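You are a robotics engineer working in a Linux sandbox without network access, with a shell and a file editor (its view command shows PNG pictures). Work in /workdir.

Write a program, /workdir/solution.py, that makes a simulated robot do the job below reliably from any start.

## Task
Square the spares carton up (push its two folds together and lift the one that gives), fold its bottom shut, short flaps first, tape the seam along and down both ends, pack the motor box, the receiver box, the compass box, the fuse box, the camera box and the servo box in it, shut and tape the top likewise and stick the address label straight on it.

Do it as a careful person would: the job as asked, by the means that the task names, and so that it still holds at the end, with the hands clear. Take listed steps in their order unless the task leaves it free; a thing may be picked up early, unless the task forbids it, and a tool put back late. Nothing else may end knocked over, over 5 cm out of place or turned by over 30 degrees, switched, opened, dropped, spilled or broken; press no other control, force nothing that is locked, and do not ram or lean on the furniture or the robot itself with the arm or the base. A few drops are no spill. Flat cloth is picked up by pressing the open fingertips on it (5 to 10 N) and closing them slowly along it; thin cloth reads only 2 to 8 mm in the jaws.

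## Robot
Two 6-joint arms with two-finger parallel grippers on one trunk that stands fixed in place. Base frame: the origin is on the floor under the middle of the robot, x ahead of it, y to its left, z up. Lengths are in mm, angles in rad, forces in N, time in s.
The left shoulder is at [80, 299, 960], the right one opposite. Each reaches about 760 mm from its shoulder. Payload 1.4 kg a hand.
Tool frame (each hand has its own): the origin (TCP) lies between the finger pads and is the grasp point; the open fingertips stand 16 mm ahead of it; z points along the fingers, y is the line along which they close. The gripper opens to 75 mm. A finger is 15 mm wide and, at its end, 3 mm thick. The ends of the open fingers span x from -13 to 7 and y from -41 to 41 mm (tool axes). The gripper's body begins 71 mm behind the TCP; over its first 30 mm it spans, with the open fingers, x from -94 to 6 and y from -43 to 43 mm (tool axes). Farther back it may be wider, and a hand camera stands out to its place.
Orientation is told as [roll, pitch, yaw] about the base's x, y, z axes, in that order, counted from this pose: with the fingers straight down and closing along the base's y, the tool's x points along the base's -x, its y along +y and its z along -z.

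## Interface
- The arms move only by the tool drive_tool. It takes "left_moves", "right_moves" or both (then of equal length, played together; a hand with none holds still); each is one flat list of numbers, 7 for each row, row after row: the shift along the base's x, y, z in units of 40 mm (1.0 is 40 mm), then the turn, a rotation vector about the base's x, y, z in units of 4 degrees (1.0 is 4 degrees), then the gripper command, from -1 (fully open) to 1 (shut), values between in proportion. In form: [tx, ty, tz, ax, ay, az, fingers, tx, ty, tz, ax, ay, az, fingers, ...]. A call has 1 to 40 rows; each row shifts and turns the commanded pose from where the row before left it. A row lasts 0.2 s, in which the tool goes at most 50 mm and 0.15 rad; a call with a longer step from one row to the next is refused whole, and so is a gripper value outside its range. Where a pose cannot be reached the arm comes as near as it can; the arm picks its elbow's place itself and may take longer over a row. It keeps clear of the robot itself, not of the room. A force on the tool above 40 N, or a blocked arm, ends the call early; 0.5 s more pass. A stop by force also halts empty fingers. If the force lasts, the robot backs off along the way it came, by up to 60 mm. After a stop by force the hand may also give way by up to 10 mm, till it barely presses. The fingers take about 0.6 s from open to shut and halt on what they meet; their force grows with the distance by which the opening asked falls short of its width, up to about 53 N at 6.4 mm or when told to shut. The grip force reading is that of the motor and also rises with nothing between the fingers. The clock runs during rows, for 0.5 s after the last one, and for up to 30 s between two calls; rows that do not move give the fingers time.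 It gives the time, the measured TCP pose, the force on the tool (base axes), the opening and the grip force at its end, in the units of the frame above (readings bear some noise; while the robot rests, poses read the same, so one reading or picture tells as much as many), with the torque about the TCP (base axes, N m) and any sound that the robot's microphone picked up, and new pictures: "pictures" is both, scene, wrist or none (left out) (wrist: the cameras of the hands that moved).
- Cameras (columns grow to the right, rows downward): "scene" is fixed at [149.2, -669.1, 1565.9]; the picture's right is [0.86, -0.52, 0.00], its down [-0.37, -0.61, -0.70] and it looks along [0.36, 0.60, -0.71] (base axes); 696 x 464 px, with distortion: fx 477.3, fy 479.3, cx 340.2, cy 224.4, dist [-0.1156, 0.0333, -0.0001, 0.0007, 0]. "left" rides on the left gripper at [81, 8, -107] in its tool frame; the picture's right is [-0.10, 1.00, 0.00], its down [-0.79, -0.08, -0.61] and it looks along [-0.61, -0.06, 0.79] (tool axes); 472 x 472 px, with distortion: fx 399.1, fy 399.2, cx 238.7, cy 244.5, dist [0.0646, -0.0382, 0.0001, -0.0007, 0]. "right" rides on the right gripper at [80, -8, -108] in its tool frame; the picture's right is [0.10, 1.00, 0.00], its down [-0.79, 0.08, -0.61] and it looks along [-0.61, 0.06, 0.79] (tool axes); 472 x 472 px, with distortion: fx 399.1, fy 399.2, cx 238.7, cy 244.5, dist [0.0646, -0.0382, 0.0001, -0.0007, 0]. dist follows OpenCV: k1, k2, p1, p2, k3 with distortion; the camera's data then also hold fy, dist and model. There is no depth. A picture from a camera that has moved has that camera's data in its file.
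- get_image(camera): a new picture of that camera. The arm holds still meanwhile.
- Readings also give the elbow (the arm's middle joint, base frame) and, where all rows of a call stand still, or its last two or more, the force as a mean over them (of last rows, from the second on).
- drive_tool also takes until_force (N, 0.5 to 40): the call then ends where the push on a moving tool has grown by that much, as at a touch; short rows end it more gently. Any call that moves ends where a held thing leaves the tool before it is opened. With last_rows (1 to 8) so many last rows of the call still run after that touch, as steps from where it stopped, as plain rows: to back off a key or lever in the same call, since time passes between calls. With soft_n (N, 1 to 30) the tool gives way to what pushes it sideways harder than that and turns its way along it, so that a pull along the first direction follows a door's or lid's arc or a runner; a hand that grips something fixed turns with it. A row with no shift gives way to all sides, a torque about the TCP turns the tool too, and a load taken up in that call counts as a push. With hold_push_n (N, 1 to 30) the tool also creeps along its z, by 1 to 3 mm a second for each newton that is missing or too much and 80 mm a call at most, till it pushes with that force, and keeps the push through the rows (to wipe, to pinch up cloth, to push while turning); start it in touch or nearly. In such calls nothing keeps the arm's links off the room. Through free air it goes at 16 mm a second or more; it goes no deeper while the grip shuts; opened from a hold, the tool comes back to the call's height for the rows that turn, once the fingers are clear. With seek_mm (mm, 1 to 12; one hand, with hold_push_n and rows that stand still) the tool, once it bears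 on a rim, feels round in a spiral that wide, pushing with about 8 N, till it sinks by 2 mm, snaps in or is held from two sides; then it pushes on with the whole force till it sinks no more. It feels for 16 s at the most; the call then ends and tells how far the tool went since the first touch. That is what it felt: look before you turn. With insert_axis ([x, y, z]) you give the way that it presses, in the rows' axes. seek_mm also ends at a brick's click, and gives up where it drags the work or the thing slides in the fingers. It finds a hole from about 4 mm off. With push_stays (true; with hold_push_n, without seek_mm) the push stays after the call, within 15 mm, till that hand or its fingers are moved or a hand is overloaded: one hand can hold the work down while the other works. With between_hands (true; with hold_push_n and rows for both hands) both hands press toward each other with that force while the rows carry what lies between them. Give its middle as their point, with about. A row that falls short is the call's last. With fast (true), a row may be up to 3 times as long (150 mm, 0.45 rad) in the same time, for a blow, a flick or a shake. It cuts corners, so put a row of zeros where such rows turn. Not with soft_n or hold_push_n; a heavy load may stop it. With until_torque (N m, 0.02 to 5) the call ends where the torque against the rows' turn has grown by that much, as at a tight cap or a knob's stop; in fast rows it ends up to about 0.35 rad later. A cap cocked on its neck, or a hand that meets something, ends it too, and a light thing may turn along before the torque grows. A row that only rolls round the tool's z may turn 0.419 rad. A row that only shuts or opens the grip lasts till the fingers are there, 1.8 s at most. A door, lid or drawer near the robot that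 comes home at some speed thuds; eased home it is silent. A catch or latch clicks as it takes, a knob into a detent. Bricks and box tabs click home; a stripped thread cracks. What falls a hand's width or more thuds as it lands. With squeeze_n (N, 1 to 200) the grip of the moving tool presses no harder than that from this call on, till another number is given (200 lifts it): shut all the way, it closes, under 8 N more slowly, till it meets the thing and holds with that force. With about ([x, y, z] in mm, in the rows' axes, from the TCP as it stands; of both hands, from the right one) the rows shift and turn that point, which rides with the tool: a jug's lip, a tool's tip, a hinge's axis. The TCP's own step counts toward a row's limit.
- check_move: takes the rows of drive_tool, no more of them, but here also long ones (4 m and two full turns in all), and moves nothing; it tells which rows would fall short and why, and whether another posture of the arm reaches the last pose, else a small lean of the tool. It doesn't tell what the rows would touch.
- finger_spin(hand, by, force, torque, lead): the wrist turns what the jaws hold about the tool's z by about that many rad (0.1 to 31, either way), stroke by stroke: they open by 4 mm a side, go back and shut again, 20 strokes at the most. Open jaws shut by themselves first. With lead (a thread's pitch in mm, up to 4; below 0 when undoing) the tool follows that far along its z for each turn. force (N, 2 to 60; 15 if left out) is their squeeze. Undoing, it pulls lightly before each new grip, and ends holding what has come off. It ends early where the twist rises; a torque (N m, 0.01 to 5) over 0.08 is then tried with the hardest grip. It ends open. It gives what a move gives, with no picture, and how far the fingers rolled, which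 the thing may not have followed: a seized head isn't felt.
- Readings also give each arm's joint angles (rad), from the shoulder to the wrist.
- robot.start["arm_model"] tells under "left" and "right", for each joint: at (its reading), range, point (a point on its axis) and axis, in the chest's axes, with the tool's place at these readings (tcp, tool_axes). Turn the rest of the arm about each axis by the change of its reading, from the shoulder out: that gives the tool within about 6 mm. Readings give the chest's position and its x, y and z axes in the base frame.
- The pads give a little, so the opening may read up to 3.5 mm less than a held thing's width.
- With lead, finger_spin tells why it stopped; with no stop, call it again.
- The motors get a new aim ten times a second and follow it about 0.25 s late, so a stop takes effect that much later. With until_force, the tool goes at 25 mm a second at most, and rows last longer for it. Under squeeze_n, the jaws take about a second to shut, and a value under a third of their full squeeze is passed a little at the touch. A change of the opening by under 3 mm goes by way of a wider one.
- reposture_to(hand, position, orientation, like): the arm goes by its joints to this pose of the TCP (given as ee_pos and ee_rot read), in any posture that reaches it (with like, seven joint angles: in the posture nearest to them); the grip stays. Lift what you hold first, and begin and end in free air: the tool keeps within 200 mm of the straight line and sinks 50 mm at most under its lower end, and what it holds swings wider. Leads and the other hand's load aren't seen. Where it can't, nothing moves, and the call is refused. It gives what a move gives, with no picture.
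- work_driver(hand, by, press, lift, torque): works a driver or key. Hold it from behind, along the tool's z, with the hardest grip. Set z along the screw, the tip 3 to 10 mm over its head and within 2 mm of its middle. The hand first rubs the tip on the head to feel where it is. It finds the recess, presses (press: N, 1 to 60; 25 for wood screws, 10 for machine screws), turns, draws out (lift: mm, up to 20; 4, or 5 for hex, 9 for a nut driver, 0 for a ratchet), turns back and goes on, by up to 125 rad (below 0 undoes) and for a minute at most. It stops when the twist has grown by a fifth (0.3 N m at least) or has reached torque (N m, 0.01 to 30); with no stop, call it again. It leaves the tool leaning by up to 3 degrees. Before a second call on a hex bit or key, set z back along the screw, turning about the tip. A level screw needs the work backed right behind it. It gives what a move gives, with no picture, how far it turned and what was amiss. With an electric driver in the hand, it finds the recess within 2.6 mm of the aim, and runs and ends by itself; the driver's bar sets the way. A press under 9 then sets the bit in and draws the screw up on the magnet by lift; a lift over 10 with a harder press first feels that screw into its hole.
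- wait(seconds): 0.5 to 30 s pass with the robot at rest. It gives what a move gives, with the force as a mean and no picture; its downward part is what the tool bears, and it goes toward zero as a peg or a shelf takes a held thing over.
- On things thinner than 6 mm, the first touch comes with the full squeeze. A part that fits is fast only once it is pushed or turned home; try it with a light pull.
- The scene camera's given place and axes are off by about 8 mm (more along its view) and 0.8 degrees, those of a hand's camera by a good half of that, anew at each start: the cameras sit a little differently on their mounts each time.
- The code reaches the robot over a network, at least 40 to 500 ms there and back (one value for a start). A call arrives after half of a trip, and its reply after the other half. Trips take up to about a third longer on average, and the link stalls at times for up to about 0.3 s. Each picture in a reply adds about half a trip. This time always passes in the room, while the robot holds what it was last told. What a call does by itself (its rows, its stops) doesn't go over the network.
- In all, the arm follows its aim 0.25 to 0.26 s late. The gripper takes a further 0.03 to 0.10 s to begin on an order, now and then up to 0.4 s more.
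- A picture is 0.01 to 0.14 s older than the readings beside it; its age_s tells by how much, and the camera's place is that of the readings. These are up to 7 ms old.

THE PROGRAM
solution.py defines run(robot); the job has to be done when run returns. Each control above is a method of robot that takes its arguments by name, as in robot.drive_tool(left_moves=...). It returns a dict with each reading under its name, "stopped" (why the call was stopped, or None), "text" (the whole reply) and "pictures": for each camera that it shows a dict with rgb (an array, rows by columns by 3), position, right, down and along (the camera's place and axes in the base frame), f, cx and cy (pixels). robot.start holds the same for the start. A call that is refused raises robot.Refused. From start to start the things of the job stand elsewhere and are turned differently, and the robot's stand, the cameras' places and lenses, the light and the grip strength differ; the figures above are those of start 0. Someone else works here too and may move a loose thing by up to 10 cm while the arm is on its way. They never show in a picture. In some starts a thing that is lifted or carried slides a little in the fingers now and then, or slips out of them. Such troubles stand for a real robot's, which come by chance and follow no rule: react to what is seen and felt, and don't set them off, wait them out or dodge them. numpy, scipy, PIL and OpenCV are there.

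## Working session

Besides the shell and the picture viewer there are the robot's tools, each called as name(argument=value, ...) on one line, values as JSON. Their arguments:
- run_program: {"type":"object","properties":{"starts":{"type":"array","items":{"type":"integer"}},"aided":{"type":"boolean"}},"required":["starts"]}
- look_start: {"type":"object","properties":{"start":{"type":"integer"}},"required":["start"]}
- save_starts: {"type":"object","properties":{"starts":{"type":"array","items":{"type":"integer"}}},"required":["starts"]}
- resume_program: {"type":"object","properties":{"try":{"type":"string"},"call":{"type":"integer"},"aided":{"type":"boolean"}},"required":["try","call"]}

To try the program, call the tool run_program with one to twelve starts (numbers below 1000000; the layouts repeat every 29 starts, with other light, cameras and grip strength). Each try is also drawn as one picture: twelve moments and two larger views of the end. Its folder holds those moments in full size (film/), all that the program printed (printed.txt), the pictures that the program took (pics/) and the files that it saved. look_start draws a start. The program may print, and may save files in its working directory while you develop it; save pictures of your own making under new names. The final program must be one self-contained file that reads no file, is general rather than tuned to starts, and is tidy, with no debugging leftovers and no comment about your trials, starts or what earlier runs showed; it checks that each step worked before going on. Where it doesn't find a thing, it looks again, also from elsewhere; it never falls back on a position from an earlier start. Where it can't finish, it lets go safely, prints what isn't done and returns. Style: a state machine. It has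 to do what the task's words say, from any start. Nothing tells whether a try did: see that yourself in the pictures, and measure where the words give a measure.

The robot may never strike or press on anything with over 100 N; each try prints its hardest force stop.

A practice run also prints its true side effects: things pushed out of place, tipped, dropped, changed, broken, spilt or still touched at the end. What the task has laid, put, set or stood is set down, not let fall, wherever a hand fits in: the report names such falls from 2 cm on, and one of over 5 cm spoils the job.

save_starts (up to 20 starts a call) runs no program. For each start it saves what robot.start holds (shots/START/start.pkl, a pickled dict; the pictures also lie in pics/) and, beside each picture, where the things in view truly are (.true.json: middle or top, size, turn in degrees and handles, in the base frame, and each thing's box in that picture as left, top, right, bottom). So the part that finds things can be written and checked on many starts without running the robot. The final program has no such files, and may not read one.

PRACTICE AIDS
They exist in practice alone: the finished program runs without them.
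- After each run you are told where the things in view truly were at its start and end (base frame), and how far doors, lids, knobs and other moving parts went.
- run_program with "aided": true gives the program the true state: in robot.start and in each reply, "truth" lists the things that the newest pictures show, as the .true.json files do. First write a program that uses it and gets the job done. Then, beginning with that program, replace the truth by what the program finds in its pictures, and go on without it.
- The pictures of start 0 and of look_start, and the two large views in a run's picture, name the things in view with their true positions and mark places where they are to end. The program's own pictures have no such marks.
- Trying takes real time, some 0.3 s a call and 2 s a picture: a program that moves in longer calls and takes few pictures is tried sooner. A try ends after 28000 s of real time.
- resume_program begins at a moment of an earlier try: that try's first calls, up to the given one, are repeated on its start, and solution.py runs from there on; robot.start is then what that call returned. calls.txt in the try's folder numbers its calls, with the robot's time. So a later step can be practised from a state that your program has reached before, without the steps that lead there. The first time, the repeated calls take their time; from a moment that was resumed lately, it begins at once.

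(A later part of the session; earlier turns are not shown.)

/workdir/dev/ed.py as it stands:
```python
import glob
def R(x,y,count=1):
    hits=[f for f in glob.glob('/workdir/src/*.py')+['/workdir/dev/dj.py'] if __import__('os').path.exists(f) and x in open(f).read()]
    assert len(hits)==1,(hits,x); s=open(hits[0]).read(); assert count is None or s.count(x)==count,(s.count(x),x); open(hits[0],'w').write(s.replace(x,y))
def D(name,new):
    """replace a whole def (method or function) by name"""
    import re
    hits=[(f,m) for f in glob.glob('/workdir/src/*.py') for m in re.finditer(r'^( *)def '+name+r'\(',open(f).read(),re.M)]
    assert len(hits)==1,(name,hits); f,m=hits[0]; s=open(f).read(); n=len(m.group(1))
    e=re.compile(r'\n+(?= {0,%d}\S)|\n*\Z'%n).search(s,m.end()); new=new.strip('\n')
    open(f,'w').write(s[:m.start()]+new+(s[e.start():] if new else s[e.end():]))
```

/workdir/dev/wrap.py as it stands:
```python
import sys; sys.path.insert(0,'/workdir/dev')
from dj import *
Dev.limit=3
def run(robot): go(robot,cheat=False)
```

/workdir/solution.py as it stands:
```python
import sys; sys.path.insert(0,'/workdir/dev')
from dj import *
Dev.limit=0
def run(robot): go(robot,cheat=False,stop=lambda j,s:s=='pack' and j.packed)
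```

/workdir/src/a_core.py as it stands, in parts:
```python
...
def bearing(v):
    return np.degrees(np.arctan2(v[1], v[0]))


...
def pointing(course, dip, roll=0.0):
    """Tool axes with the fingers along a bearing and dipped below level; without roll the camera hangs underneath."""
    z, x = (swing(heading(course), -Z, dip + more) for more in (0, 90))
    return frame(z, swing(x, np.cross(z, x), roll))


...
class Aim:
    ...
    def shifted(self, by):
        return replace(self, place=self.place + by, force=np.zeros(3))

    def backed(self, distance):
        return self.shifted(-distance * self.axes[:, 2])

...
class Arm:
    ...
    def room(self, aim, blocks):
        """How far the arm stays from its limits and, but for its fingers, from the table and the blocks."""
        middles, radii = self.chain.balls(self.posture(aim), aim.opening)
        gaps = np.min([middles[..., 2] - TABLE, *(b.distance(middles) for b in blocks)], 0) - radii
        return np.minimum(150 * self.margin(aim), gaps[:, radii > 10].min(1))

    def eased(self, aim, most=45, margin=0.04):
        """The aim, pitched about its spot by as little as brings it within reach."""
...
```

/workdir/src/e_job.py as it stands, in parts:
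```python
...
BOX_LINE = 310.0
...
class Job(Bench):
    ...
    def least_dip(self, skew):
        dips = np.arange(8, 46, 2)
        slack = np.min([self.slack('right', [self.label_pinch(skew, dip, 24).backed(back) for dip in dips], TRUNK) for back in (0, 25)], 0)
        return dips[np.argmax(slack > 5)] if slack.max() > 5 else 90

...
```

```bash
cd /workdir && cat > /tmp/e.py <<'EOF'
import sys; sys.path.insert(0,'/workdir/dev')
from ed import *
R("(0, 52, -14)]","(0, 52, -23)]")
R("openings = np.linspace(0, beyond + 20, 6)","openings = np.linspace(0, beyond + 26, 6)")
R("(beyond / 2 - 10) * far","(beyond / 2 - 13) * far")
R("self.random.uniform((self.front + 40, BOX_LINE + 5, TABLE)","self.random.uniform((max(self.front + 40, 280), BOX_LINE + 5, TABLE)")
R("arm.eased(aim.shifted(-2 * Z), margin=0)","arm.eased(aim.shifted(-2 * Z), margin=0.01)")
D('label_pinch','''
    def label_pinch(self, skew):
        """The fingers above and below the label's overhanging end, askew to its length and dipped as little as the trunk allows; and that dip."""
        feeder = self.things['feeder']
        for dip in range(10, 56, 2):
            pinch = Aim.at(feeder.at(-47, -skew / 6, 0), pointing(bearing(feeder.axes[:, 0]) + skew, dip, 90), 28, point=vec(-3, 0, 8))
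            if min(self.right.room(pinch.backed(back), ()) for back in (0, 24)) > 6:
                break
        return pinch, dip
''')
D('least_dip','')
R("min(range(-30, 36, 5), key=lambda skew: max(self.least_dip(skew), 12) + abs(skew) / 8)","min(range(-30, 11, 5), key=lambda skew: max(self.label_pinch(skew)[1], 16) + abs(skew) / 4)")
R("pinch = self.label_pinch(self.label_skew, max(self.least_dip(self.label_skew), 10), 24)","pinch, _ = self.label_pinch(self.label_skew)")
EOF
python3 /tmp/e.py; grep -n "def turn_for_label" -B4 src/e_job.py; python3 dev/sim.py 22 17 20 3 14 28
```

```text
524-            if min(self.right.room(pinch.backed(back), ()) for back in (0, 24)) > 6:
525-                break
526-        return pinch, dip
527-
528:    def turn_for_label(self):
22: t=811 cpu=29 pics=138 clear=1 pack=8 skew=-5
  peel_label:547 right limit -0.01 row 5/17 [275 -434 841] q[-66 3 148 13 39 26]
17: t=799 cpu=30 pics=133 clear=1 pack=7 skew=10
  peel_label:543 right gap (-1, 'cam', 0)/2
  peel_label:547 right gap (-2, 'cam', 4)/17
20: t=806 cpu=30 pics=136 clear=0 pack=8 skew=0
3: t=798 cpu=30 pics=133 clear=2 pack=6 skew=-10
14: t=814 cpu=30 pics=138 clear=3 pack=6 skew=10
28: t=777 cpu=27 pics=128 clear=1 pack=6 skew=0
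  fold_long_flaps:418 arms (8, 'fbase', 'finger', 1)/6
```

```bash
cd /workdir && cat > /tmp/e.py <<'EOF'
import sys; sys.path.insert(0,'/workdir/dev')
from ed import *
R("self.right.room(pinch.backed(back), ())","self.right.room(pinch.backed(back), self.gun_home.blocks)")
R("back * feeder.axes[:, 0]), margin=0.02)","back * feeder.axes[:, 0]), margin=0.05)")
R("16 * SIDE[side] * seam","19 * SIDE[side] * seam")
R("top + 16 * seam","top + 19 * seam")
EOF
python3 /tmp/e.py; python3 dev/sim.py 22 17 28 1; cp dev/wrap.py solution.py
```

```text
22: t=811 cpu=31 pics=138 clear=1 pack=8 skew=-5
17: t=799 cpu=32 pics=133 clear=1 pack=7 skew=10
  peel_label:543 right gap (-1, 'cam', 0)/2
28: t=779 cpu=24 pics=128 clear=1 pack=6 skew=0
1: t=796 cpu=23 pics=133 clear=1 pack=7 skew=0
```

run_program(starts=[2,3,5,6,8,9,10,12,17,22], aided=true)

```text
start 2: the program ran to its end; ended at 526 s after 285 calls; force stops 1, the hardest at 40 N; side effects: spares carton back bottom is still touched; spares carton front bottom is still touched; picture: runs/051_start2/film.png
truly, at the start (base frame, mm): spares carton middle [505.0, 74.0, 742.0], turned -84.0 degrees; motor box middle [395.0, 270.0, 759.0], turned 100.0 degrees; spares carton inside top [461.0, 70.0, 823.0], turned -84.0 degrees; receiver box middle [543.0, 374.0, 752.0], turned -1.0 degrees; compass box middle [475.0, 282.0, 754.0], turned 163.0 degrees; fuse box middle [568.0, 254.0, 753.0], turned 117.0 degrees; camera box middle [663.0, 247.0, 758.0], turned -13.0 degrees; servo box middle [673.0, 369.0, 754.0], turned 74.0 degrees; address label middle [625.0, -447.0, 815.0], turned -93.0 degrees; spares carton back bottom flap middle [431.0, -94.0, 751.0], turned to 0.0 degrees (shut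 90.0, open 0.0); spares carton front bottom flap middle [414.0, 65.0, 742.0], turned to 0.0 degrees (shut 90.0, open 0.0); spares carton right bottom flap middle [438.0, -124.0, 745.0], turned to -0.0 degrees (shut 90.0, open 0.0); spares carton left bottom flap middle [415.0, 95.0, 748.0], turned to 0.0 degrees (shut 90.0, open 0.0); spares carton back wall middle [522.0, -85.0, 751.0], turned to 178.0 degrees (shut 90.0, open 0.0); spares carton left wall middle [502.0, 104.0, 748.0], turned to 2.0 degrees (shut 90.0, open 0.0); red tape gun middle [502.0, -271.0, 769.0], turned 10.0 degrees
truly, at the end (base frame, mm): spares carton middle [380.0, -74.0, 871.0], turned -44.0 degrees; motor box middle [517.0, 527.0, 759.0], turned -153.0 degrees; spares carton inside top [437.0, -15.0, 916.0], turned -44.0 degrees; receiver box middle [543.0, 374.0, 752.0], turned -1.0 degrees; compass box middle [407.0, 528.0, 754.0], turned -141.0 degrees; fuse box middle [574.0, 455.0, 753.0], turned -174.0 degrees; servo box middle [673.0, 369.0, 754.0], turned 74.0 degrees; address label middle [625.0, -447.0, 815.0], turned -93.0 degrees; spares carton left bottom flap middle [387.0, 32.0, 914.0], turned to 95.3 degrees (shut 90.0, open 0.0); spares carton back bottom flap middle [469.0, 11.0, 922.0], turned to 90.5 degrees (shut 90.0, open 0.0); spares carton front bottom flap middle [409.0, -45.0, 922.0], turned to 90.5 degrees (shut 90.0, open 0.0); spares carton right bottom flap middle [491.0, -66.0, 913.0], turned to 96.7 degrees (shut 90.0, open 0.0); spares carton back wall middle [498.0, 40.0, 871.0], turned to 91.7 degrees (shut 90.0, open 0.0); spares carton right wall middle [519.0, -95.0, 871.0], turned to 88.3 degrees (shut 90.0, open 0.0); spares carton front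 top flap middle [379.0, -75.0, 780.0], turned to -2.0 degrees (shut 90.0, open 0.0); spares carton right top flap middle [519.0, -95.0, 784.0], turned to 0.0 degrees (shut 90.0, open 0.0)
truly, parts that move: spares carton back bottom flap turns from 90 (shut) to 0 (open) degrees: 0 at the start, -1.2 to 90.6 on the way, 90.5 at the end; spares carton front bottom flap turns from 90 (shut) to 0 (open) degrees: 0 at the start, -1.5 to 90.5 on the way, 90.5 at the end; spares carton right bottom flap turns from 90 (shut) to 0 (open) degrees: -0 at the start, -0 to 172 on the way, 96.7 at the end; spares carton left bottom flap turns from 90 (shut) to 0 (open) degrees: 0 at the start, 0 to 172 on the way, 95.3 at the end; spares carton back wall turns from 90 (shut) to 0 (open) degrees: 178 at the start, 45 to 178 on the way, 91.7 at the end; spares carton left wall turns from 90 (shut) to 0 (open) degrees: 2 at the start, 2 to 135 on the way, 88.3 at the end; spares carton left top flap turns from 90 (shut) to 0 (open) degrees: 0 at the start, 0 to 0.1 on the way, 0.1 at the end; spares carton front top flap turns from 90 (shut) to 0 (open) degrees: 0 at the start, -2.3 to 7.1 on the way, -2 at the end
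tape_seam: the tape does not stick

start 3: the program ran to its end; ended at 707 s after 374 calls; force stops 0; side effects: spares carton back bottom is still touched; spares tape gun is still touched; picture: runs/051_start3/film.png
truly, at the start (base frame, mm): spares carton middle [400.0, 88.0, 742.0], turned -118.0 degrees; motor box middle [319.0, 294.0, 759.0], turned 159.0 degrees; spares carton inside top [360.0, 109.0, 823.0], turned -118.0 degrees; receiver box middle [482.0, 379.0, 752.0], turned -132.0 degrees; compass box middle [305.0, 372.0, 754.0], turned 175.0 degrees; fuse box middle [567.0, 317.0, 753.0], turned 10.0 degrees; camera box middle [324.0, 502.0, 758.0], turned -67.0 degrees; servo box middle [565.0, 213.0, 754.0], turned 94.0 degrees; address label middle [446.0, -441.0, 815.0], turned -119.0 degrees; spares carton back bottom flap middle [244.0, -11.0, 751.0], turned to 0.0 degrees (shut 90.0, open 0.0); spares carton back wall middle [325.0, -53.0, 751.0], turned to 178.0 degrees (shut 90.0, open 0.0); spares carton front bottom flap middle [319.0, 131.0, 742.0], turned to 0.0 degrees (shut 90.0, open 0.0); spares carton left bottom flap middle [336.0, 156.0, 748.0], turned to 0.0 degrees (shut 90.0, open 0.0); spares carton left wall middle [414.0, 115.0, 748.0], turned to 2.0 degrees (shut 90.0, open 0.0); spares carton back top flap middle [406.0, -96.0, 751.0], turned to 0.0 degrees (shut 90.0, open 0.0); spares carton front top flap middle [481.0, 46.0, 742.0], turned to 0.0 degrees (shut 90.0, open 0.0)
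truly, at the end (base frame, mm): motor box middle [516.0, 515.0, 759.0], turned -148.0 degrees; receiver box middle [482.0, 379.0, 752.0], turned -132.0 degrees; compass box middle [305.0, 372.0, 754.0], turned 175.0 degrees; fuse box middle [567.0, 317.0, 753.0], turned 10.0 degrees; camera box middle [324.0, 502.0, 758.0], turned -67.0 degrees; servo box middle [575.0, 406.0, 754.0], turned 111.0 degrees; address label middle [446.0, -441.0, 815.0], turned -119.0 degrees; red tape gun middle [347.0, 103.0, 1079.0], turned -51.0 degrees; spares carton left bottom flap middle [399.0, 26.0, 910.0], turned to 101.8 degrees (shut 90.0, open 0.0); spares carton left wall middle [377.0, 59.0, 871.0], turned to 87.5 degrees (shut 90.0, open 0.0); spares carton back bottom flap middle [479.0, -8.0, 922.0], turned to 90.6 degrees (shut 90.0, open 0.0); spares carton back wall middle [511.0, 16.0, 871.0], turned to 92.5 degrees (shut 90.0, open 0.0); spares carton front bottom flap middle [409.0, -53.0, 922.0], turned to 90.6 degrees (shut 90.0, open 0.0); spares carton left top flap middle [377.0, 59.0, 784.0], turned to 0.1 degrees (shut 90.0, open 0.0); spares carton back top flap middle [512.0, 17.0, 780.0], turned to -0.8 degrees (shut 90.0, open 0.0); carton leaflet middle [753.0, -8.0, 873.0], turned -93.0 degrees
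truly, parts that move: spares carton back bottom flap turns from 90 (shut) to 0 (open) degrees: 0 at the start, -1.4 to 90.6 on the way, 90.6 at the end; spares carton back wall turns from 90 (shut) to 0 (open) degrees: 178 at the start, 45 to 178 on the way, 92.5 at the end; spares carton front bottom flap turns from 90 (shut) to 0 (open) degrees: 0 at the start, -1.5 to 90.6 on the way, 90.6 at the end; spares carton left bottom flap turns from 90 (shut) to 0 (open) degrees: 0 at the start, 0 to 172 on the way, 101.8 at the end; spares carton left wall turns from 90 (shut) to 0 (open) degrees: 2 at the start, 2 to 135 on the way, 87.5 at the end; spares carton back top flap turns from 90 (shut) to 0 (open) degrees: 0 at the start, -0.8 to 1.1 on the way, -0.8 at the end; spares carton front top flap turns from 90 (shut) to 0 (open) degrees: 0 at the start, -3 to 0.9 on the way, -2.8 at the end; spares carton left top flap turns from 90 (shut) to 0 (open) degrees: 0 at the start, 0 to 0.1 on the way, 0.1 at the end
tape_seam: a move ended early: out of reach
tape_seam: a move ended early: out of reach
tape_seam: a move ended early: out of reach
tape_seam: a move ended early: out of reach

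start 5: the program ran to its end; ended at 909 s after 487 calls; force stops 0; side effects: none; picture: runs/051_start5/film.png
truly, at the start (base frame, mm): spares carton middle [508.0, 184.0, 742.0], turned -69.0 degrees; motor box middle [440.0, 417.0, 759.0], turned 20.0 degrees; spares carton inside top [466.0, 168.0, 823.0], turned -69.0 degrees; receiver box middle [357.0, 441.0, 752.0], turned 153.0 degrees; compass box middle [430.0, 595.0, 754.0], turned 177.0 degrees; fuse box middle [688.0, 295.0, 753.0], turned -27.0 degrees; camera box middle [558.0, 428.0, 758.0], turned 86.0 degrees; servo box middle [659.0, 418.0, 754.0], turned 55.0 degrees; address label middle [649.0, -413.0, 815.0], turned -73.0 degrees; spares carton back bottom flap middle [479.0, 2.0, 751.0], turned to 0.0 degrees (shut 90.0, open 0.0); spares carton front bottom flap middle [422.0, 151.0, 742.0], turned to 0.0 degrees (shut 90.0, open 0.0); spares carton right bottom flap middle [494.0, -25.0, 745.0], turned to -0.0 degrees (shut 90.0, open 0.0); spares carton left bottom flap middle [415.0, 181.0, 748.0], turned to 0.0 degrees (shut 90.0, open 0.0); spares carton left wall middle [497.0, 212.0, 748.0], turned to 2.0 degrees (shut 90.0, open 0.0); spares carton back wall middle [565.0, 34.0, 751.0], turned to 178.0 degrees (shut 90.0, open 0.0); red tape gun middle [502.0, -221.0, 769.0], turned 10.0 degrees
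truly, at the end (base frame, mm): spares carton middle [451.0, 64.0, 792.0], turned -42.0 degrees; servo box middle [396.0, 40.0, 761.0], turned -41.0 degrees; address label middle [649.0, -413.0, 815.0], turned -73.0 degrees; spares carton back top flap middle [367.0, -40.0, 871.0], turned to 47.6 degrees (shut 90.0, open 0.0); spares carton left top flap middle [347.0, 49.0, 836.0], turned to 94.7 degrees (shut 90.0, open 0.0); spares carton front top flap middle [430.0, 39.0, 867.0], turned to 53.2 degrees (shut 90.0, open 0.0); spares carton back wall middle [347.0, -62.0, 792.0], turned to 92.3 degrees (shut 90.0, open 0.0); spares carton left wall middle [316.0, 75.0, 792.0], turned to 87.7 degrees (shut 90.0, open 0.0); spares carton right top flap middle [452.0, -48.0, 835.0], turned to 95.7 degrees (shut 90.0, open 0.0); spares carton right wall middle [483.0, -74.0, 792.0], turned to 87.7 degrees (shut 90.0, open 0.0); spares carton back bottom flap middle [374.0, -32.0, 742.0], turned to 90.0 degrees (shut 90.0, open 0.0); red tape gun middle [722.0, -185.0, 789.0], turned -178.0 degrees
truly, parts that move: spares carton back bottom flap turns from 90 (shut) to 0 (open) degrees: 0 at the start, 0 to 90.5 on the way, 90 at the end; spares carton front bottom flap turns from 90 (shut) to 0 (open) degrees: 0 at the start, 0 to 90.4 on the way, 89.9 at the end; spares carton right bottom flap turns from 90 (shut) to 0 (open) degrees: -0 at the start, -0 to 172 on the way, 89.7 at the end; spares carton left bottom flap turns from 90 (shut) to 0 (open) degrees: 0 at the start, 0 to 172 on the way, 89.7 at the end; spares carton left wall turns from 90 (shut) to 0 (open) degrees: 2 at the start, 2 to 135 on the way, 87.7 at the end; spares carton back wall turns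 from 90 (shut) to 0 (open) degrees: 178 at the start, 45 to 178 on the way, 92.3 at the end; spares carton left top flap turns from 90 (shut) to 0 (open) degrees: 0 at the start, -113.1 to 172 on the way, 94.7 at the end; spares carton front top flap turns from 90 (shut) to 0 (open) degrees: 0 at the start, 0 to 90.4 on the way, 53.2 at the end
tape_seam: the tape does not stick
fold_long_flaps: a place is out of reach of the left arm
fold_long_flaps: a place is out of reach of the left arm
fold_long_flaps: a place is out of reach of the left arm

start 6: the program ran to its end; ended at 671 s after 356 calls; force stops 0; side effects: spares carton back bottom is still touched; spares carton front bottom is still touched; spares tape gun is still touched; picture: runs/051_start6/film.png
truly, at the start (base frame, mm): spares carton middle [367.0, 86.0, 742.0], turned -86.0 degrees; motor box middle [259.0, 331.0, 759.0], turned -134.0 degrees; spares carton inside top [323.0, 83.0, 823.0], turned -86.0 degrees; receiver box middle [352.0, 472.0, 752.0], turned 131.0 degrees; compass box middle [486.0, 279.0, 754.0], turned 154.0 degrees; fuse box middle [442.0, 368.0, 753.0], turned -84.0 degrees; camera box middle [434.0, 460.0, 758.0], turned 172.0 degrees; servo box middle [603.0, 336.0, 754.0], turned -21.0 degrees; address label middle [503.0, -464.0, 815.0], turned -78.0 degrees; spares carton back bottom flap middle [286.0, -79.0, 751.0], turned to 0.0 degrees (shut 90.0, open 0.0); spares carton front bottom flap middle [276.0, 81.0, 742.0], turned to 0.0 degrees (shut 90.0, open 0.0); spares carton left bottom flap middle [278.0, 111.0, 748.0], turned to 0.0 degrees (shut 90.0, open 0.0); spares carton back wall middle [377.0, -73.0, 751.0], turned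 to 178.0 degrees (shut 90.0, open 0.0); spares carton left wall middle [365.0, 116.0, 748.0], turned to 2.0 degrees (shut 90.0, open 0.0); spares carton back top flap middle [468.0, -68.0, 751.0], turned to 0.0 degrees (shut 90.0, open 0.0); spares carton front top flap middle [458.0, 92.0, 742.0], turned to 0.0 degrees (shut 90.0, open 0.0)
truly, at the end (base frame, mm): spares carton middle [374.0, -65.0, 871.0], turned -54.0 degrees; motor box middle [259.0, 331.0, 759.0], turned -134.0 degrees; spares carton inside top [440.0, -17.0, 916.0], turned -54.0 degrees; receiver box middle [352.0, 472.0, 752.0], turned 131.0 degrees; compass box middle [534.0, 508.0, 754.0], turned 30.0 degrees; fuse box middle [442.0, 368.0, 753.0], turned -84.0 degrees; camera box middle [434.0, 460.0, 758.0], turned 172.0 degrees; servo box middle [603.0, 336.0, 754.0], turned -21.0 degrees; address label middle [503.0, -464.0, 815.0], turned -78.0 degrees; spares carton front bottom flap middle [407.0, -41.0, 922.0], turned to 90.6 degrees (shut 90.0, open 0.0); spares carton left bottom flap middle [399.0, 38.0, 909.0], turned to 102.6 degrees (shut 90.0, open 0.0); spares carton back bottom flap middle [477.0, 2.0, 922.0], turned to 90.6 degrees (shut 90.0, open 0.0); red tape gun middle [565.0, -200.0, 992.0], turned 153.0 degrees; spares carton left wall middle [377.0, 71.0, 871.0], turned to 87.5 degrees (shut 90.0, open 0.0); spares carton back wall middle [510.0, 25.0, 871.0], turned to 92.5 degrees (shut 90.0, open 0.0); spares carton right wall middle [508.0, -110.0, 871.0], turned to 87.5 degrees (shut 90.0, open 0.0)
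truly, parts that move: spares carton back bottom flap turns from 90 (shut) to 0 (open) degrees: 0 at the start, 0 to 90.6 on the way, 90.6 at the end; spares carton front bottom flap turns from 90 (shut) to 0 (open) degrees: 0 at the start, 0 to 90.6 on the way, 90.6 at the end; spares carton left bottom flap turns from 90 (shut) to 0 (open) degrees: 0 at the start, 0 to 172 on the way, 102.6 at the end; spares carton back wall turns from 90 (shut) to 0 (open) degrees: 178 at the start, 45 to 178 on the way, 92.5 at the end; spares carton left wall turns from 90 (shut) to 0 (open) degrees: 2 at the start, 2 to 135 on the way, 87.5 at the end; spares carton back top flap turns from 90 (shut) to 0 (open) degrees: 0 at the start, -0.7 to 0.5 on the way, -0.7 at the end; spares carton front top flap turns from 90 (shut) to 0 (open) degrees: 0 at the start, 0 to 0.5 on the way, 0.5 at the end; spares carton left top flap turns from 90 (shut) to 0 (open) degrees: 0 at the start, 0 to 0.1 on the way, 0.1 at the end
tape_seam: a move ended early: out of reach
tape_seam: a move ended early: out of reach
tape_seam: a move ended early: out of reach
tape_seam: the tape does not stick

start 8: the program ran to its end; ended at 1201 s after 609 calls; force stops 0; side effects: none; picture: runs/051_start8/film.png
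truly, at the start (base frame, mm): spares carton middle [446.0, 35.0, 742.0], turned 21.0 degrees; motor box middle [554.0, 264.0, 759.0], turned -103.0 degrees; spares carton inside top [461.0, -7.0, 823.0], turned 21.0 degrees; receiver box middle [359.0, 256.0, 752.0], turned 112.0 degrees; compass box middle [328.0, 410.0, 754.0], turned 9.0 degrees; fuse box middle [455.0, 419.0, 753.0], turned 67.0 degrees; camera box middle [672.0, 425.0, 758.0], turned 3.0 degrees; servo box middle [456.0, 287.0, 754.0], turned -145.0 degrees; address label middle [557.0, -489.0, 815.0], turned -60.0 degrees; spares carton left wall middle [417.0, 24.0, 748.0], turned to 2.0 degrees (shut 90.0, open 0.0); spares carton left top flap middle [387.0, 106.0, 748.0], turned to 0.0 degrees (shut 90.0, open 0.0); spares carton left bottom flap middle [448.0, -58.0, 748.0], turned to 0.0 degrees (shut 90.0, open 0.0); spares carton front top flap middle [413.0, 120.0, 742.0], turned to 0.0 degrees (shut 90.0, open 0.0); spares carton front bottom flap middle [478.0, -51.0, 742.0], turned to 0.0 degrees (shut 90.0, open 0.0); red tape gun middle [502.0, -271.0, 769.0], turned 10.0 degrees; spares carton back wall middle [595.0, 91.0, 751.0], turned to 178.0 degrees (shut 90.0, open 0.0)
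truly, at the end (base frame, mm): spares carton middle [534.0, 22.0, 792.0], turned -96.0 degrees; address label middle [421.0, 7.0, 847.0], turned -6.0 degrees; red tape gun middle [501.0, -269.0, 769.0], turned 10.0 degrees; spares carton left wall middle [463.0, 138.0, 792.0], turned to 87.6 degrees (shut 90.0, open 0.0); label feeder middle [579.0, -476.0, 777.0], turned -60.0 degrees; spares carton left top flap middle [461.0, 98.0, 836.0], turned to 94.9 degrees (shut 90.0, open 0.0); spares carton right wall middle [440.0, -84.0, 792.0], turned to 87.6 degrees (shut 90.0, open 0.0); spares carton back top flap middle [411.0, 28.0, 844.0], turned to 89.0 degrees (shut 90.0, open 0.0); spares carton right top flap middle [443.0, -44.0, 835.0], turned to 95.6 degrees (shut 90.0, open 0.0); spares carton back wall middle [370.0, 32.0, 792.0], turned to 92.4 degrees (shut 90.0, open 0.0)
truly, parts that move: spares carton left wall turns from 90 (shut) to 0 (open) degrees: 2 at the start, 2 to 135 on the way, 87.6 at the end; spares carton left top flap turns from 90 (shut) to 0 (open) degrees: 0 at the start, -113.9 to 172 on the way, 94.9 at the end; spares carton left bottom flap turns from 90 (shut) to 0 (open) degrees: 0 at the start, 0 to 172 on the way, 89.8 at the end; spares carton front top flap turns from 90 (shut) to 0 (open) degrees: 0 at the start, 0 to 90.5 on the way, 90.3 at the end; spares carton front bottom flap turns from 90 (shut) to 0 (open) degrees: 0 at the start, 0 to 90.6 on the way, 90 at the end; spares carton back wall turns from 90 (shut) to 0 (open) degrees: 178 at the start, 45 to 178 on the way, 92.4 at the end; spares carton back top flap turns from 90 (shut) to 0 (open) degrees: 0 at the start, -0.4 to 89.2 on the way, 89 at the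 end; spares carton right top flap turns from 90 (shut) to 0 (open) degrees: -0 at the start, -120.4 to 172 on the way, 95.6 at the end
tape_seam: a move ended early: out of reach

start 9: the program ran to its end; ended at 539 s after 272 calls; force stops 0; side effects: spares tape gun is still touched; picture: runs/051_start9/film.png
truly, at the start (base frame, mm): spares carton middle [456.0, 120.0, 742.0], turned -60.0 degrees; motor box middle [700.0, 351.0, 759.0], turned -55.0 degrees; spares carton inside top [418.0, 97.0, 823.0], turned -60.0 degrees; receiver box middle [613.0, 397.0, 752.0], turned 20.0 degrees; compass box middle [702.0, 268.0, 754.0], turned -63.0 degrees; fuse box middle [352.0, 441.0, 753.0], turned 88.0 degrees; camera box middle [511.0, 344.0, 758.0], turned -123.0 degrees; servo box middle [565.0, 487.0, 754.0], turned 27.0 degrees; address label middle [591.0, -422.0, 815.0], turned -97.0 degrees; spares carton front bottom flap middle [377.0, 74.0, 742.0], turned to 0.0 degrees (shut 90.0, open 0.0); spares carton left bottom flap middle [366.0, 102.0, 748.0], turned to 0.0 degrees (shut 90.0, open 0.0); spares carton back bottom flap middle [458.0, -65.0, 751.0], turned to 0.0 degrees (shut 90.0, open 0.0); spares carton right bottom flap middle [476.0, -89.0, 745.0], turned to -0.0 degrees (shut 90.0, open 0.0); spares carton left wall middle [441.0, 146.0, 748.0], turned to 2.0 degrees (shut 90.0, open 0.0); spares carton back wall middle [537.0, -19.0, 751.0], turned to 178.0 degrees (shut 90.0, open 0.0); spares carton left top flap middle [517.0, 190.0, 748.0], turned to 0.0 degrees (shut 90.0, open 0.0)
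truly, at the end (base frame, mm): spares carton middle [354.0, 21.0, 871.0], turned -54.0 degrees; motor box middle [700.0, 351.0, 759.0], turned -55.0 degrees; receiver box middle [613.0, 397.0, 752.0], turned 20.0 degrees; compass box middle [472.0, 521.0, 754.0], turned -98.0 degrees; servo box middle [565.0, 487.0, 754.0], turned 27.0 degrees; address label middle [591.0, -422.0, 815.0], turned -97.0 degrees; red tape gun middle [555.0, -174.0, 1004.0], turned 159.0 degrees; spares carton left bottom flap middle [378.0, 123.0, 915.0], turned to 94.8 degrees (shut 90.0, open 0.0); spares carton front bottom flap middle [380.0, 40.0, 946.0], turned to 53.4 degrees (shut 90.0, open 0.0); spares carton back bottom flap middle [463.0, 93.0, 946.0], turned to 53.3 degrees (shut 90.0, open 0.0); spares carton left wall middle [356.0, 157.0, 871.0], turned to 87.6 degrees (shut 90.0, open 0.0); spares carton right bottom flap middle [465.0, 10.0, 915.0], turned to 94.5 degrees (shut 90.0, open 0.0); spares carton back wall middle [490.0, 112.0, 871.0], turned to 92.4 degrees (shut 90.0, open 0.0); spares carton right wall middle [488.0, -23.0, 871.0], turned to 87.6 degrees (shut 90.0, open 0.0); spares carton front top flap middle [353.0, 21.0, 780.0], turned to -0.7 degrees (shut 90.0, open 0.0); spares carton right top flap middle [487.0, -23.0, 784.0], turned to 0.8 degrees (shut 90.0, open 0.0)
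truly, parts that move: spares carton front bottom flap turns from 90 (shut) to 0 (open) degrees: 0 at the start, 0 to 90.5 on the way, 53.4 at the end; spares carton left bottom flap turns from 90 (shut) to 0 (open) degrees: 0 at the start, 0 to 172 on the way, 94.8 at the end; spares carton back bottom flap turns from 90 (shut) to 0 (open) degrees: 0 at the start, 0 to 90.5 on the way, 53.3 at the end; spares carton right bottom flap turns from 90 (shut) to 0 (open) degrees: -0 at the start, -0 to 172 on the way, 94.5 at the end; spares carton left wall turns from 90 (shut) to 0 (open) degrees: 2 at the start, 2 to 135 on the way, 87.6 at the end; spares carton back wall turns from 90 (shut) to 0 (open) degrees: 178 at the start, 45 to 178 on the way, 92.4 at the end; spares carton left top flap turns from 90 (shut) to 0 (open) degrees: 0 at the start, 0 to 0.1 on the way, 0.1 at the end; spares carton front top flap turns from 90 (shut) to 0 (open) degrees: 0 at the start, -3.5 to 1 on the way, -0.7 at the end
tape_seam: the tape does not stick
fold_long_flaps: no free way for the right arm
tape_seam: the tape does not stick
fold_long_flaps: no free way for the right arm

start 10: the program ran to its end; ended at 894 s after 517 calls; force stops 0; side effects: none; picture: runs/051_start10/film.png
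truly, at the start (base frame, mm): spares carton middle [454.0, 188.0, 742.0], turned -99.0 degrees; motor box middle [496.0, 417.0, 759.0], turned 139.0 degrees; spares carton inside top [410.0, 194.0, 823.0], turned -99.0 degrees; receiver box middle [373.0, 515.0, 752.0], turned -72.0 degrees; compass box middle [631.0, 140.0, 754.0], turned 4.0 degrees; fuse box middle [616.0, 417.0, 753.0], turned -108.0 degrees; camera box middle [294.0, 386.0, 758.0], turned 146.0 degrees; servo box middle [489.0, 516.0, 754.0], turned 79.0 degrees; address label middle [543.0, -393.0, 815.0], turned -88.0 degrees; spares carton back bottom flap middle [339.0, 43.0, 751.0], turned to 0.0 degrees (shut 90.0, open 0.0); spares carton back wall middle [430.0, 29.0, 751.0], turned to 178.0 degrees (shut 90.0, open 0.0); spares carton left bottom flap middle [372.0, 230.0, 748.0], turned to 0.0 degrees (shut 90.0, open 0.0); spares carton front bottom flap middle [363.0, 201.0, 742.0], turned to 0.0 degrees (shut 90.0, open 0.0); spares carton left wall middle [458.0, 217.0, 748.0], turned to 2.0 degrees (shut 90.0, open 0.0); spares carton back top flap middle [520.0, 16.0, 751.0], turned to 0.0 degrees (shut 90.0, open 0.0); spares carton front top flap middle [544.0, 174.0, 742.0], turned to 0.0 degrees (shut 90.0, open 0.0)
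truly, at the end (base frame, mm): spares carton middle [506.0, 96.0, 792.0], turned -55.0 degrees; motor box middle [415.0, 29.0, 790.0], turned 127.0 degrees; camera box middle [462.0, 64.0, 793.0], turned 125.0 degrees; servo box middle [440.0, 90.0, 761.0], turned -56.0 degrees; address label middle [543.0, -393.0, 815.0], turned -88.0 degrees; spares carton left top flap middle [400.0, 106.0, 843.0], turned to 84.7 degrees (shut 90.0, open 0.0); spares carton right top flap middle [481.0, -12.0, 834.0], turned to 96.8 degrees (shut 90.0, open 0.0); spares carton right wall middle [505.0, -44.0, 792.0], turned to 88.4 degrees (shut 90.0, open 0.0); spares carton left wall middle [375.0, 138.0, 792.0], turned to 88.4 degrees (shut 90.0, open 0.0); spares carton back top flap middle [374.0, -3.0, 884.0], turned to -1.5 degrees (shut 90.0, open 0.0); spares carton front top flap middle [505.0, 96.0, 884.0], turned to 0.7 degrees (shut 90.0, open 0.0); spares carton back wall middle [375.0, -2.0, 792.0], turned to 91.6 degrees (shut 90.0, open 0.0); spares carton left bottom flap middle [400.0, 106.0, 746.0], turned to 89.9 degrees (shut 90.0, open 0.0); spares carton back bottom flap middle [408.0, 21.0, 742.0], turned to 90.1 degrees (shut 90.0, open 0.0); carton leaflet middle [785.0, -17.0, 873.0], turned -86.0 degrees; label feeder middle [569.0, -392.0, 777.0], turned -88.0 degrees
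truly, parts that move: spares carton back bottom flap turns from 90 (shut) to 0 (open) degrees: 0 at the start, 0 to 90.6 on the way, 90.1 at the end; spares carton back wall turns from 90 (shut) to 0 (open) degrees: 178 at the start, 45 to 178 on the way, 91.6 at the end; spares carton left bottom flap turns from 90 (shut) to 0 (open) degrees: 0 at the start, 0 to 172 on the way, 89.9 at the end; spares carton front bottom flap turns from 90 (shut) to 0 (open) degrees: 0 at the start, 0 to 90.5 on the way, 90.2 at the end; spares carton left wall turns from 90 (shut) to 0 (open) degrees: 2 at the start, 2 to 135 on the way, 88.4 at the end; spares carton back top flap turns from 90 (shut) to 0 (open) degrees: 0 at the start, -1.5 to 1.4 on the way, -1.5 at the end; spares carton front top flap turns from 90 (shut) to 0 (open) degrees: 0 at the start, -2 to 1.9 on the way, 0.7 at the end; spares carton left top flap turns from 90 (shut) to 0 (open) degrees: 0 at the start, -114.5 to 141.1 on the way, 84.7 at the end
tape_seam: the tape does not stick
fold_long_flaps: no free way for the right arm
pack: the compass is not squarely in the jaws
fold_short_flaps: a short flap does not go down

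start 12: the program ran to its end; ended at 832 s after 493 calls; force stops 0; side effects: spares motor is still touched; spares carton left top is still touched; picture: runs/051_start12/film.png
truly, at the start (base frame, mm): spares carton middle [514.0, 153.0, 742.0], turned -102.0 degrees; motor box middle [547.0, 407.0, 759.0], turned 29.0 degrees; spares carton inside top [470.0, 162.0, 823.0], turned -102.0 degrees; receiver box middle [464.0, 452.0, 752.0], turned -100.0 degrees; compass box middle [501.0, 323.0, 754.0], turned 129.0 degrees; fuse box middle [712.0, 104.0, 753.0], turned 114.0 degrees; camera box middle [700.0, 355.0, 758.0], turned -82.0 degrees; servo box middle [630.0, 488.0, 754.0], turned -67.0 degrees; address label middle [629.0, -458.0, 815.0], turned -110.0 degrees; spares carton back bottom flap middle [392.0, 16.0, 751.0], turned to 0.0 degrees (shut 90.0, open 0.0); spares carton right bottom flap middle [389.0, -15.0, 745.0], turned to -0.0 degrees (shut 90.0, open 0.0); spares carton back wall middle [481.0, -3.0, 751.0], turned to 178.0 degrees (shut 90.0, open 0.0); spares carton left bottom flap middle [434.0, 201.0, 748.0], turned to 0.0 degrees (shut 90.0, open 0.0); spares carton front bottom flap middle [424.0, 172.0, 742.0], turned to 0.0 degrees (shut 90.0, open 0.0); spares carton back top flap middle [571.0, -22.0, 751.0], turned to 0.0 degrees (shut 90.0, open 0.0); spares carton left wall middle [520.0, 183.0, 748.0], turned to 2.0 degrees (shut 90.0, open 0.0)
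truly, at the end (base frame, mm): spares carton middle [705.0, 67.0, 792.0], turned -9.0 degrees; motor box middle [427.0, 21.0, 759.0], turned -65.0 degrees; address label middle [629.0, -458.0, 815.0], turned -110.0 degrees; spares carton left wall middle [585.0, 3.0, 792.0], turned to 87.6 degrees (shut 90.0, open 0.0); spares carton left top flap middle [551.0, 6.0, 860.0], turned to -58.5 degrees (shut 90.0, open 0.0); spares carton left bottom flap middle [625.0, -2.0, 745.0], turned to 89.8 degrees (shut 90.0, open 0.0); spares carton back top flap middle [687.0, -92.0, 884.0], turned to 5.2 degrees (shut 90.0, open 0.0); spares carton back bottom flap middle [693.0, -55.0, 742.0], turned to 90.0 degrees (shut 90.0, open 0.0); spares carton back wall middle [687.0, -95.0, 792.0], turned to 92.4 degrees (shut 90.0, open 0.0); spares carton front top flap middle [705.0, 67.0, 884.0], turned to 0.7 degrees (shut 90.0, open 0.0); spares carton right wall middle [806.0, -31.0, 792.0], turned to 87.6 degrees (shut 90.0, open 0.0); spares carton right top flap middle [841.0, -34.0, 861.0], turned to -57.9 degrees (shut 90.0, open 0.0); red tape gun middle [462.0, -450.0, 769.0], turned 61.0 degrees; label feeder middle [654.0, -467.0, 777.0], turned -110.0 degrees; carton leaflet middle [910.0, 128.0, 873.0], turned -88.0 degrees
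truly, parts that move: spares carton back bottom flap turns from 90 (shut) to 0 (open) degrees: 0 at the start, 0 to 90.6 on the way, 90 at the end; spares carton right bottom flap turns from 90 (shut) to 0 (open) degrees: -0 at the start, -0 to 172 on the way, 89.8 at the end; spares carton back wall turns from 90 (shut) to 0 (open) degrees: 178 at the start, 45 to 178 on the way, 92.4 at the end; spares carton left bottom flap turns from 90 (shut) to 0 (open) degrees: 0 at the start, 0 to 172 on the way, 89.8 at the end; spares carton front bottom flap turns from 90 (shut) to 0 (open) degrees: 0 at the start, 0 to 90.6 on the way, 90.1 at the end; spares carton back top flap turns from 90 (shut) to 0 (open) degrees: 0 at the start, -1.1 to 14.8 on the way, 5.2 at the end; spares carton left wall turns from 90 (shut) to 0 (open) degrees: 2 at the start, 2 to 135 on the way, 87.6 at the end; spares carton left top flap turns from 90 (shut) to 0 (open) degrees: 0 at the start, -137.1 to 0.1 on the way, -58.5 at the end
fold_long_flaps: a move ended early: out of reach
fold_long_flaps: a move ended early: out of reach
fold_long_flaps: a place is out of reach of the right arm
fold_long_flaps: a place is out of reach of the right arm

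start 17: the program ran to its end; ended at 1304 s after 600 calls; force stops 0; side effects: none; picture: runs/051_start17/film.png
truly, at the start (base frame, mm): spares carton middle [398.0, 206.0, 742.0], turned -67.0 degrees; motor box middle [344.0, 455.0, 759.0], turned 1.0 degrees; spares carton inside top [357.0, 188.0, 823.0], turned -67.0 degrees; receiver box middle [267.0, 528.0, 752.0], turned 140.0 degrees; compass box middle [512.0, 532.0, 754.0], turned -45.0 degrees; fuse box middle [422.0, 396.0, 753.0], turned 7.0 degrees; camera box middle [569.0, 263.0, 758.0], turned -133.0 degrees; servo box middle [595.0, 365.0, 754.0], turned -16.0 degrees; address label middle [387.0, -388.0, 815.0], turned -86.0 degrees; spares carton back bottom flap middle [376.0, 23.0, 751.0], turned to 0.0 degrees (shut 90.0, open 0.0); spares carton front bottom flap middle [314.0, 170.0, 742.0], turned to 0.0 degrees (shut 90.0, open 0.0); spares carton left bottom flap middle [306.0, 200.0, 748.0], turned to 0.0 degrees (shut 90.0, open 0.0); spares carton back wall middle [460.0, 58.0, 751.0], turned to 178.0 degrees (shut 90.0, open 0.0); spares carton left wall middle [386.0, 233.0, 748.0], turned to 2.0 degrees (shut 90.0, open 0.0); red tape gun middle [402.0, -221.0, 769.0], turned 10.0 degrees; spares carton left top flap middle [467.0, 267.0, 748.0], turned to 0.0 degrees (shut 90.0, open 0.0)
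truly, at the end (base frame, mm): spares carton middle [530.0, 23.0, 792.0], turned -103.0 degrees; address label middle [413.0, 24.0, 845.0], turned -14.0 degrees; label feeder middle [413.0, -386.0, 777.0], turned -86.0 degrees; red tape gun middle [406.0, -220.0, 769.0], turned 10.0 degrees; spares carton left wall middle [475.0, 148.0, 792.0], turned to 87.7 degrees (shut 90.0, open 0.0); spares carton left top flap middle [467.0, 108.0, 836.0], turned to 95.0 degrees (shut 90.0, open 0.0); spares carton back top flap middle [409.0, 45.0, 843.0], turned to 90.2 degrees (shut 90.0, open 0.0); spares carton back wall middle [369.0, 54.0, 792.0], turned to 92.3 degrees (shut 90.0, open 0.0); spares carton right wall middle [424.0, -70.0, 792.0], turned to 87.7 degrees (shut 90.0, open 0.0); spares carton right top flap middle [432.0, -31.0, 835.0], turned to 96.4 degrees (shut 90.0, open 0.0)
truly, parts that move: spares carton back bottom flap turns from 90 (shut) to 0 (open) degrees: 0 at the start, -1.4 to 90.6 on the way, 90 at the end; spares carton front bottom flap turns from 90 (shut) to 0 (open) degrees: 0 at the start, -1.4 to 90.4 on the way, 90 at the end; spares carton left bottom flap turns from 90 (shut) to 0 (open) degrees: 0 at the start, 0 to 172 on the way, 89.8 at the end; spares carton back wall turns from 90 (shut) to 0 (open) degrees: 178 at the start, 45 to 178 on the way, 92.3 at the end; spares carton left wall turns from 90 (shut) to 0 (open) degrees: 2 at the start, 2 to 135 on the way, 87.7 at the end; spares carton left top flap turns from 90 (shut) to 0 (open) degrees: 0 at the start, -113.9 to 172 on the way, 95 at the end; spares carton front top flap turns from 90 (shut) to 0 (open) degrees: 0 at the start, 0 to 90.4 on the way, 90.3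 at the end; spares carton back top flap turns from 90 (shut) to 0 (open) degrees: 0 at the start, -1.2 to 90.5 on the way, 90.2 at the end
tape_seam: the tape does not stick
fold_long_flaps: no free way for the right arm

start 22: the program ran to its end; ended at 1169 s after 637 calls; force stops 1, the hardest at 40 N; side effects: spares label is still touched; picture: runs/051_start22/film.png
truly, at the start (base frame, mm): spares carton middle [323.0, 189.0, 742.0], turned -79.0 degrees; motor box middle [319.0, 367.0, 759.0], turned 13.0 degrees; spares carton inside top [280.0, 181.0, 823.0], turned -79.0 degrees; receiver box middle [254.0, 496.0, 752.0], turned 79.0 degrees; compass box middle [613.0, 325.0, 754.0], turned 81.0 degrees; fuse box middle [413.0, 471.0, 753.0], turned -145.0 degrees; camera box middle [241.0, 409.0, 758.0], turned 155.0 degrees; servo box middle [522.0, 135.0, 754.0], turned -132.0 degrees; address label middle [353.0, -424.0, 815.0], turned -82.0 degrees; spares carton back bottom flap middle [265.0, 15.0, 751.0], turned to 0.0 degrees (shut 90.0, open 0.0); spares carton back wall middle [355.0, 33.0, 751.0], turned to 178.0 degrees (shut 90.0, open 0.0); spares carton left bottom flap middle [232.0, 202.0, 748.0], turned to 0.0 degrees (shut 90.0, open 0.0); spares carton left wall middle [317.0, 219.0, 748.0], turned to 2.0 degrees (shut 90.0, open 0.0); spares carton back top flap middle [444.0, 50.0, 751.0], turned to 0.0 degrees (shut 90.0, open 0.0); spares carton front bottom flap middle [234.0, 172.0, 742.0], turned to 0.0 degrees (shut 90.0, open 0.0); spares carton left top flap middle [403.0, 236.0, 748.0], turned to 0.0 degrees (shut 90.0, open 0.0)
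truly, at the end (base frame, mm): spares carton middle [519.0, 57.0, 792.0], turned -80.0 degrees; address label middle [362.0, -428.0, 827.0], turned -87.0 degrees; label feeder middle [379.0, -420.0, 777.0], turned -81.0 degrees; spares carton left top flap middle [428.0, 110.0, 836.0], turned to 94.4 degrees (shut 90.0, open 0.0); spares carton left wall middle [419.0, 149.0, 792.0], turned to 87.6 degrees (shut 90.0, open 0.0); spares carton front top flap middle [479.0, 50.0, 843.0], turned to 90.4 degrees (shut 90.0, open 0.0); spares carton back top flap middle [399.0, 29.0, 843.0], turned to 90.1 degrees (shut 90.0, open 0.0); spares carton left bottom flap middle [428.0, 109.0, 745.0], turned to 89.7 degrees (shut 90.0, open 0.0); spares carton back wall middle [359.0, 21.0, 792.0], turned to 92.4 degrees (shut 90.0, open 0.0); spares carton right top flap middle [451.0, -31.0, 838.0], turned to 91.9 degrees (shut 90.0, open 0.0); red tape gun middle [408.0, -217.0, 769.0], turned 10.0 degrees; spares carton right wall middle [459.0, -71.0, 792.0], turned to 87.6 degrees (shut 90.0, open 0.0); carton leaflet middle [739.0, 14.0, 873.0], turned -96.0 degrees
truly, parts that move: spares carton back bottom flap turns from 90 (shut) to 0 (open) degrees: 0 at the start, 0 to 90.4 on the way, 90 at the end; spares carton back wall turns from 90 (shut) to 0 (open) degrees: 178 at the start, 45 to 178 on the way, 92.4 at the end; spares carton left bottom flap turns from 90 (shut) to 0 (open) degrees: 0 at the start, 0 to 172 on the way, 89.7 at the end; spares carton left wall turns from 90 (shut) to 0 (open) degrees: 2 at the start, 2 to 135 on the way, 87.6 at the end; spares carton back top flap turns from 90 (shut) to 0 (open) degrees: 0 at the start, -2.9 to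 90.4 on the way, 90.1 at the end; spares carton front bottom flap turns from 90 (shut) to 0 (open) degrees: 0 at the start, -0.2 to 90.4 on the way, 90 at the end; spares carton left top flap turns from 90 (shut) to 0 (open) degrees: 0 at the start, -112.2 to 172 on the way, 94.4 at the end; spares carton front top flap turns from 90 (shut) to 0 (open) degrees: 0 at the start, -2 to 90.4 on the way, 90.4 at the end
fold_long_flaps: a long flap does not go down
fold_long_flaps: a move ended early: stopped in row 17 (right hand): the arm was blocked; the commanded pose is now the measured one
pack: the compass is not squarely in the jaws
peel_label: a move ended early: stopped in row 2 (right hand): the force on the tool passed its limit at 40 N (the readings are from after the stop); the commanded pose is now the measured one
```

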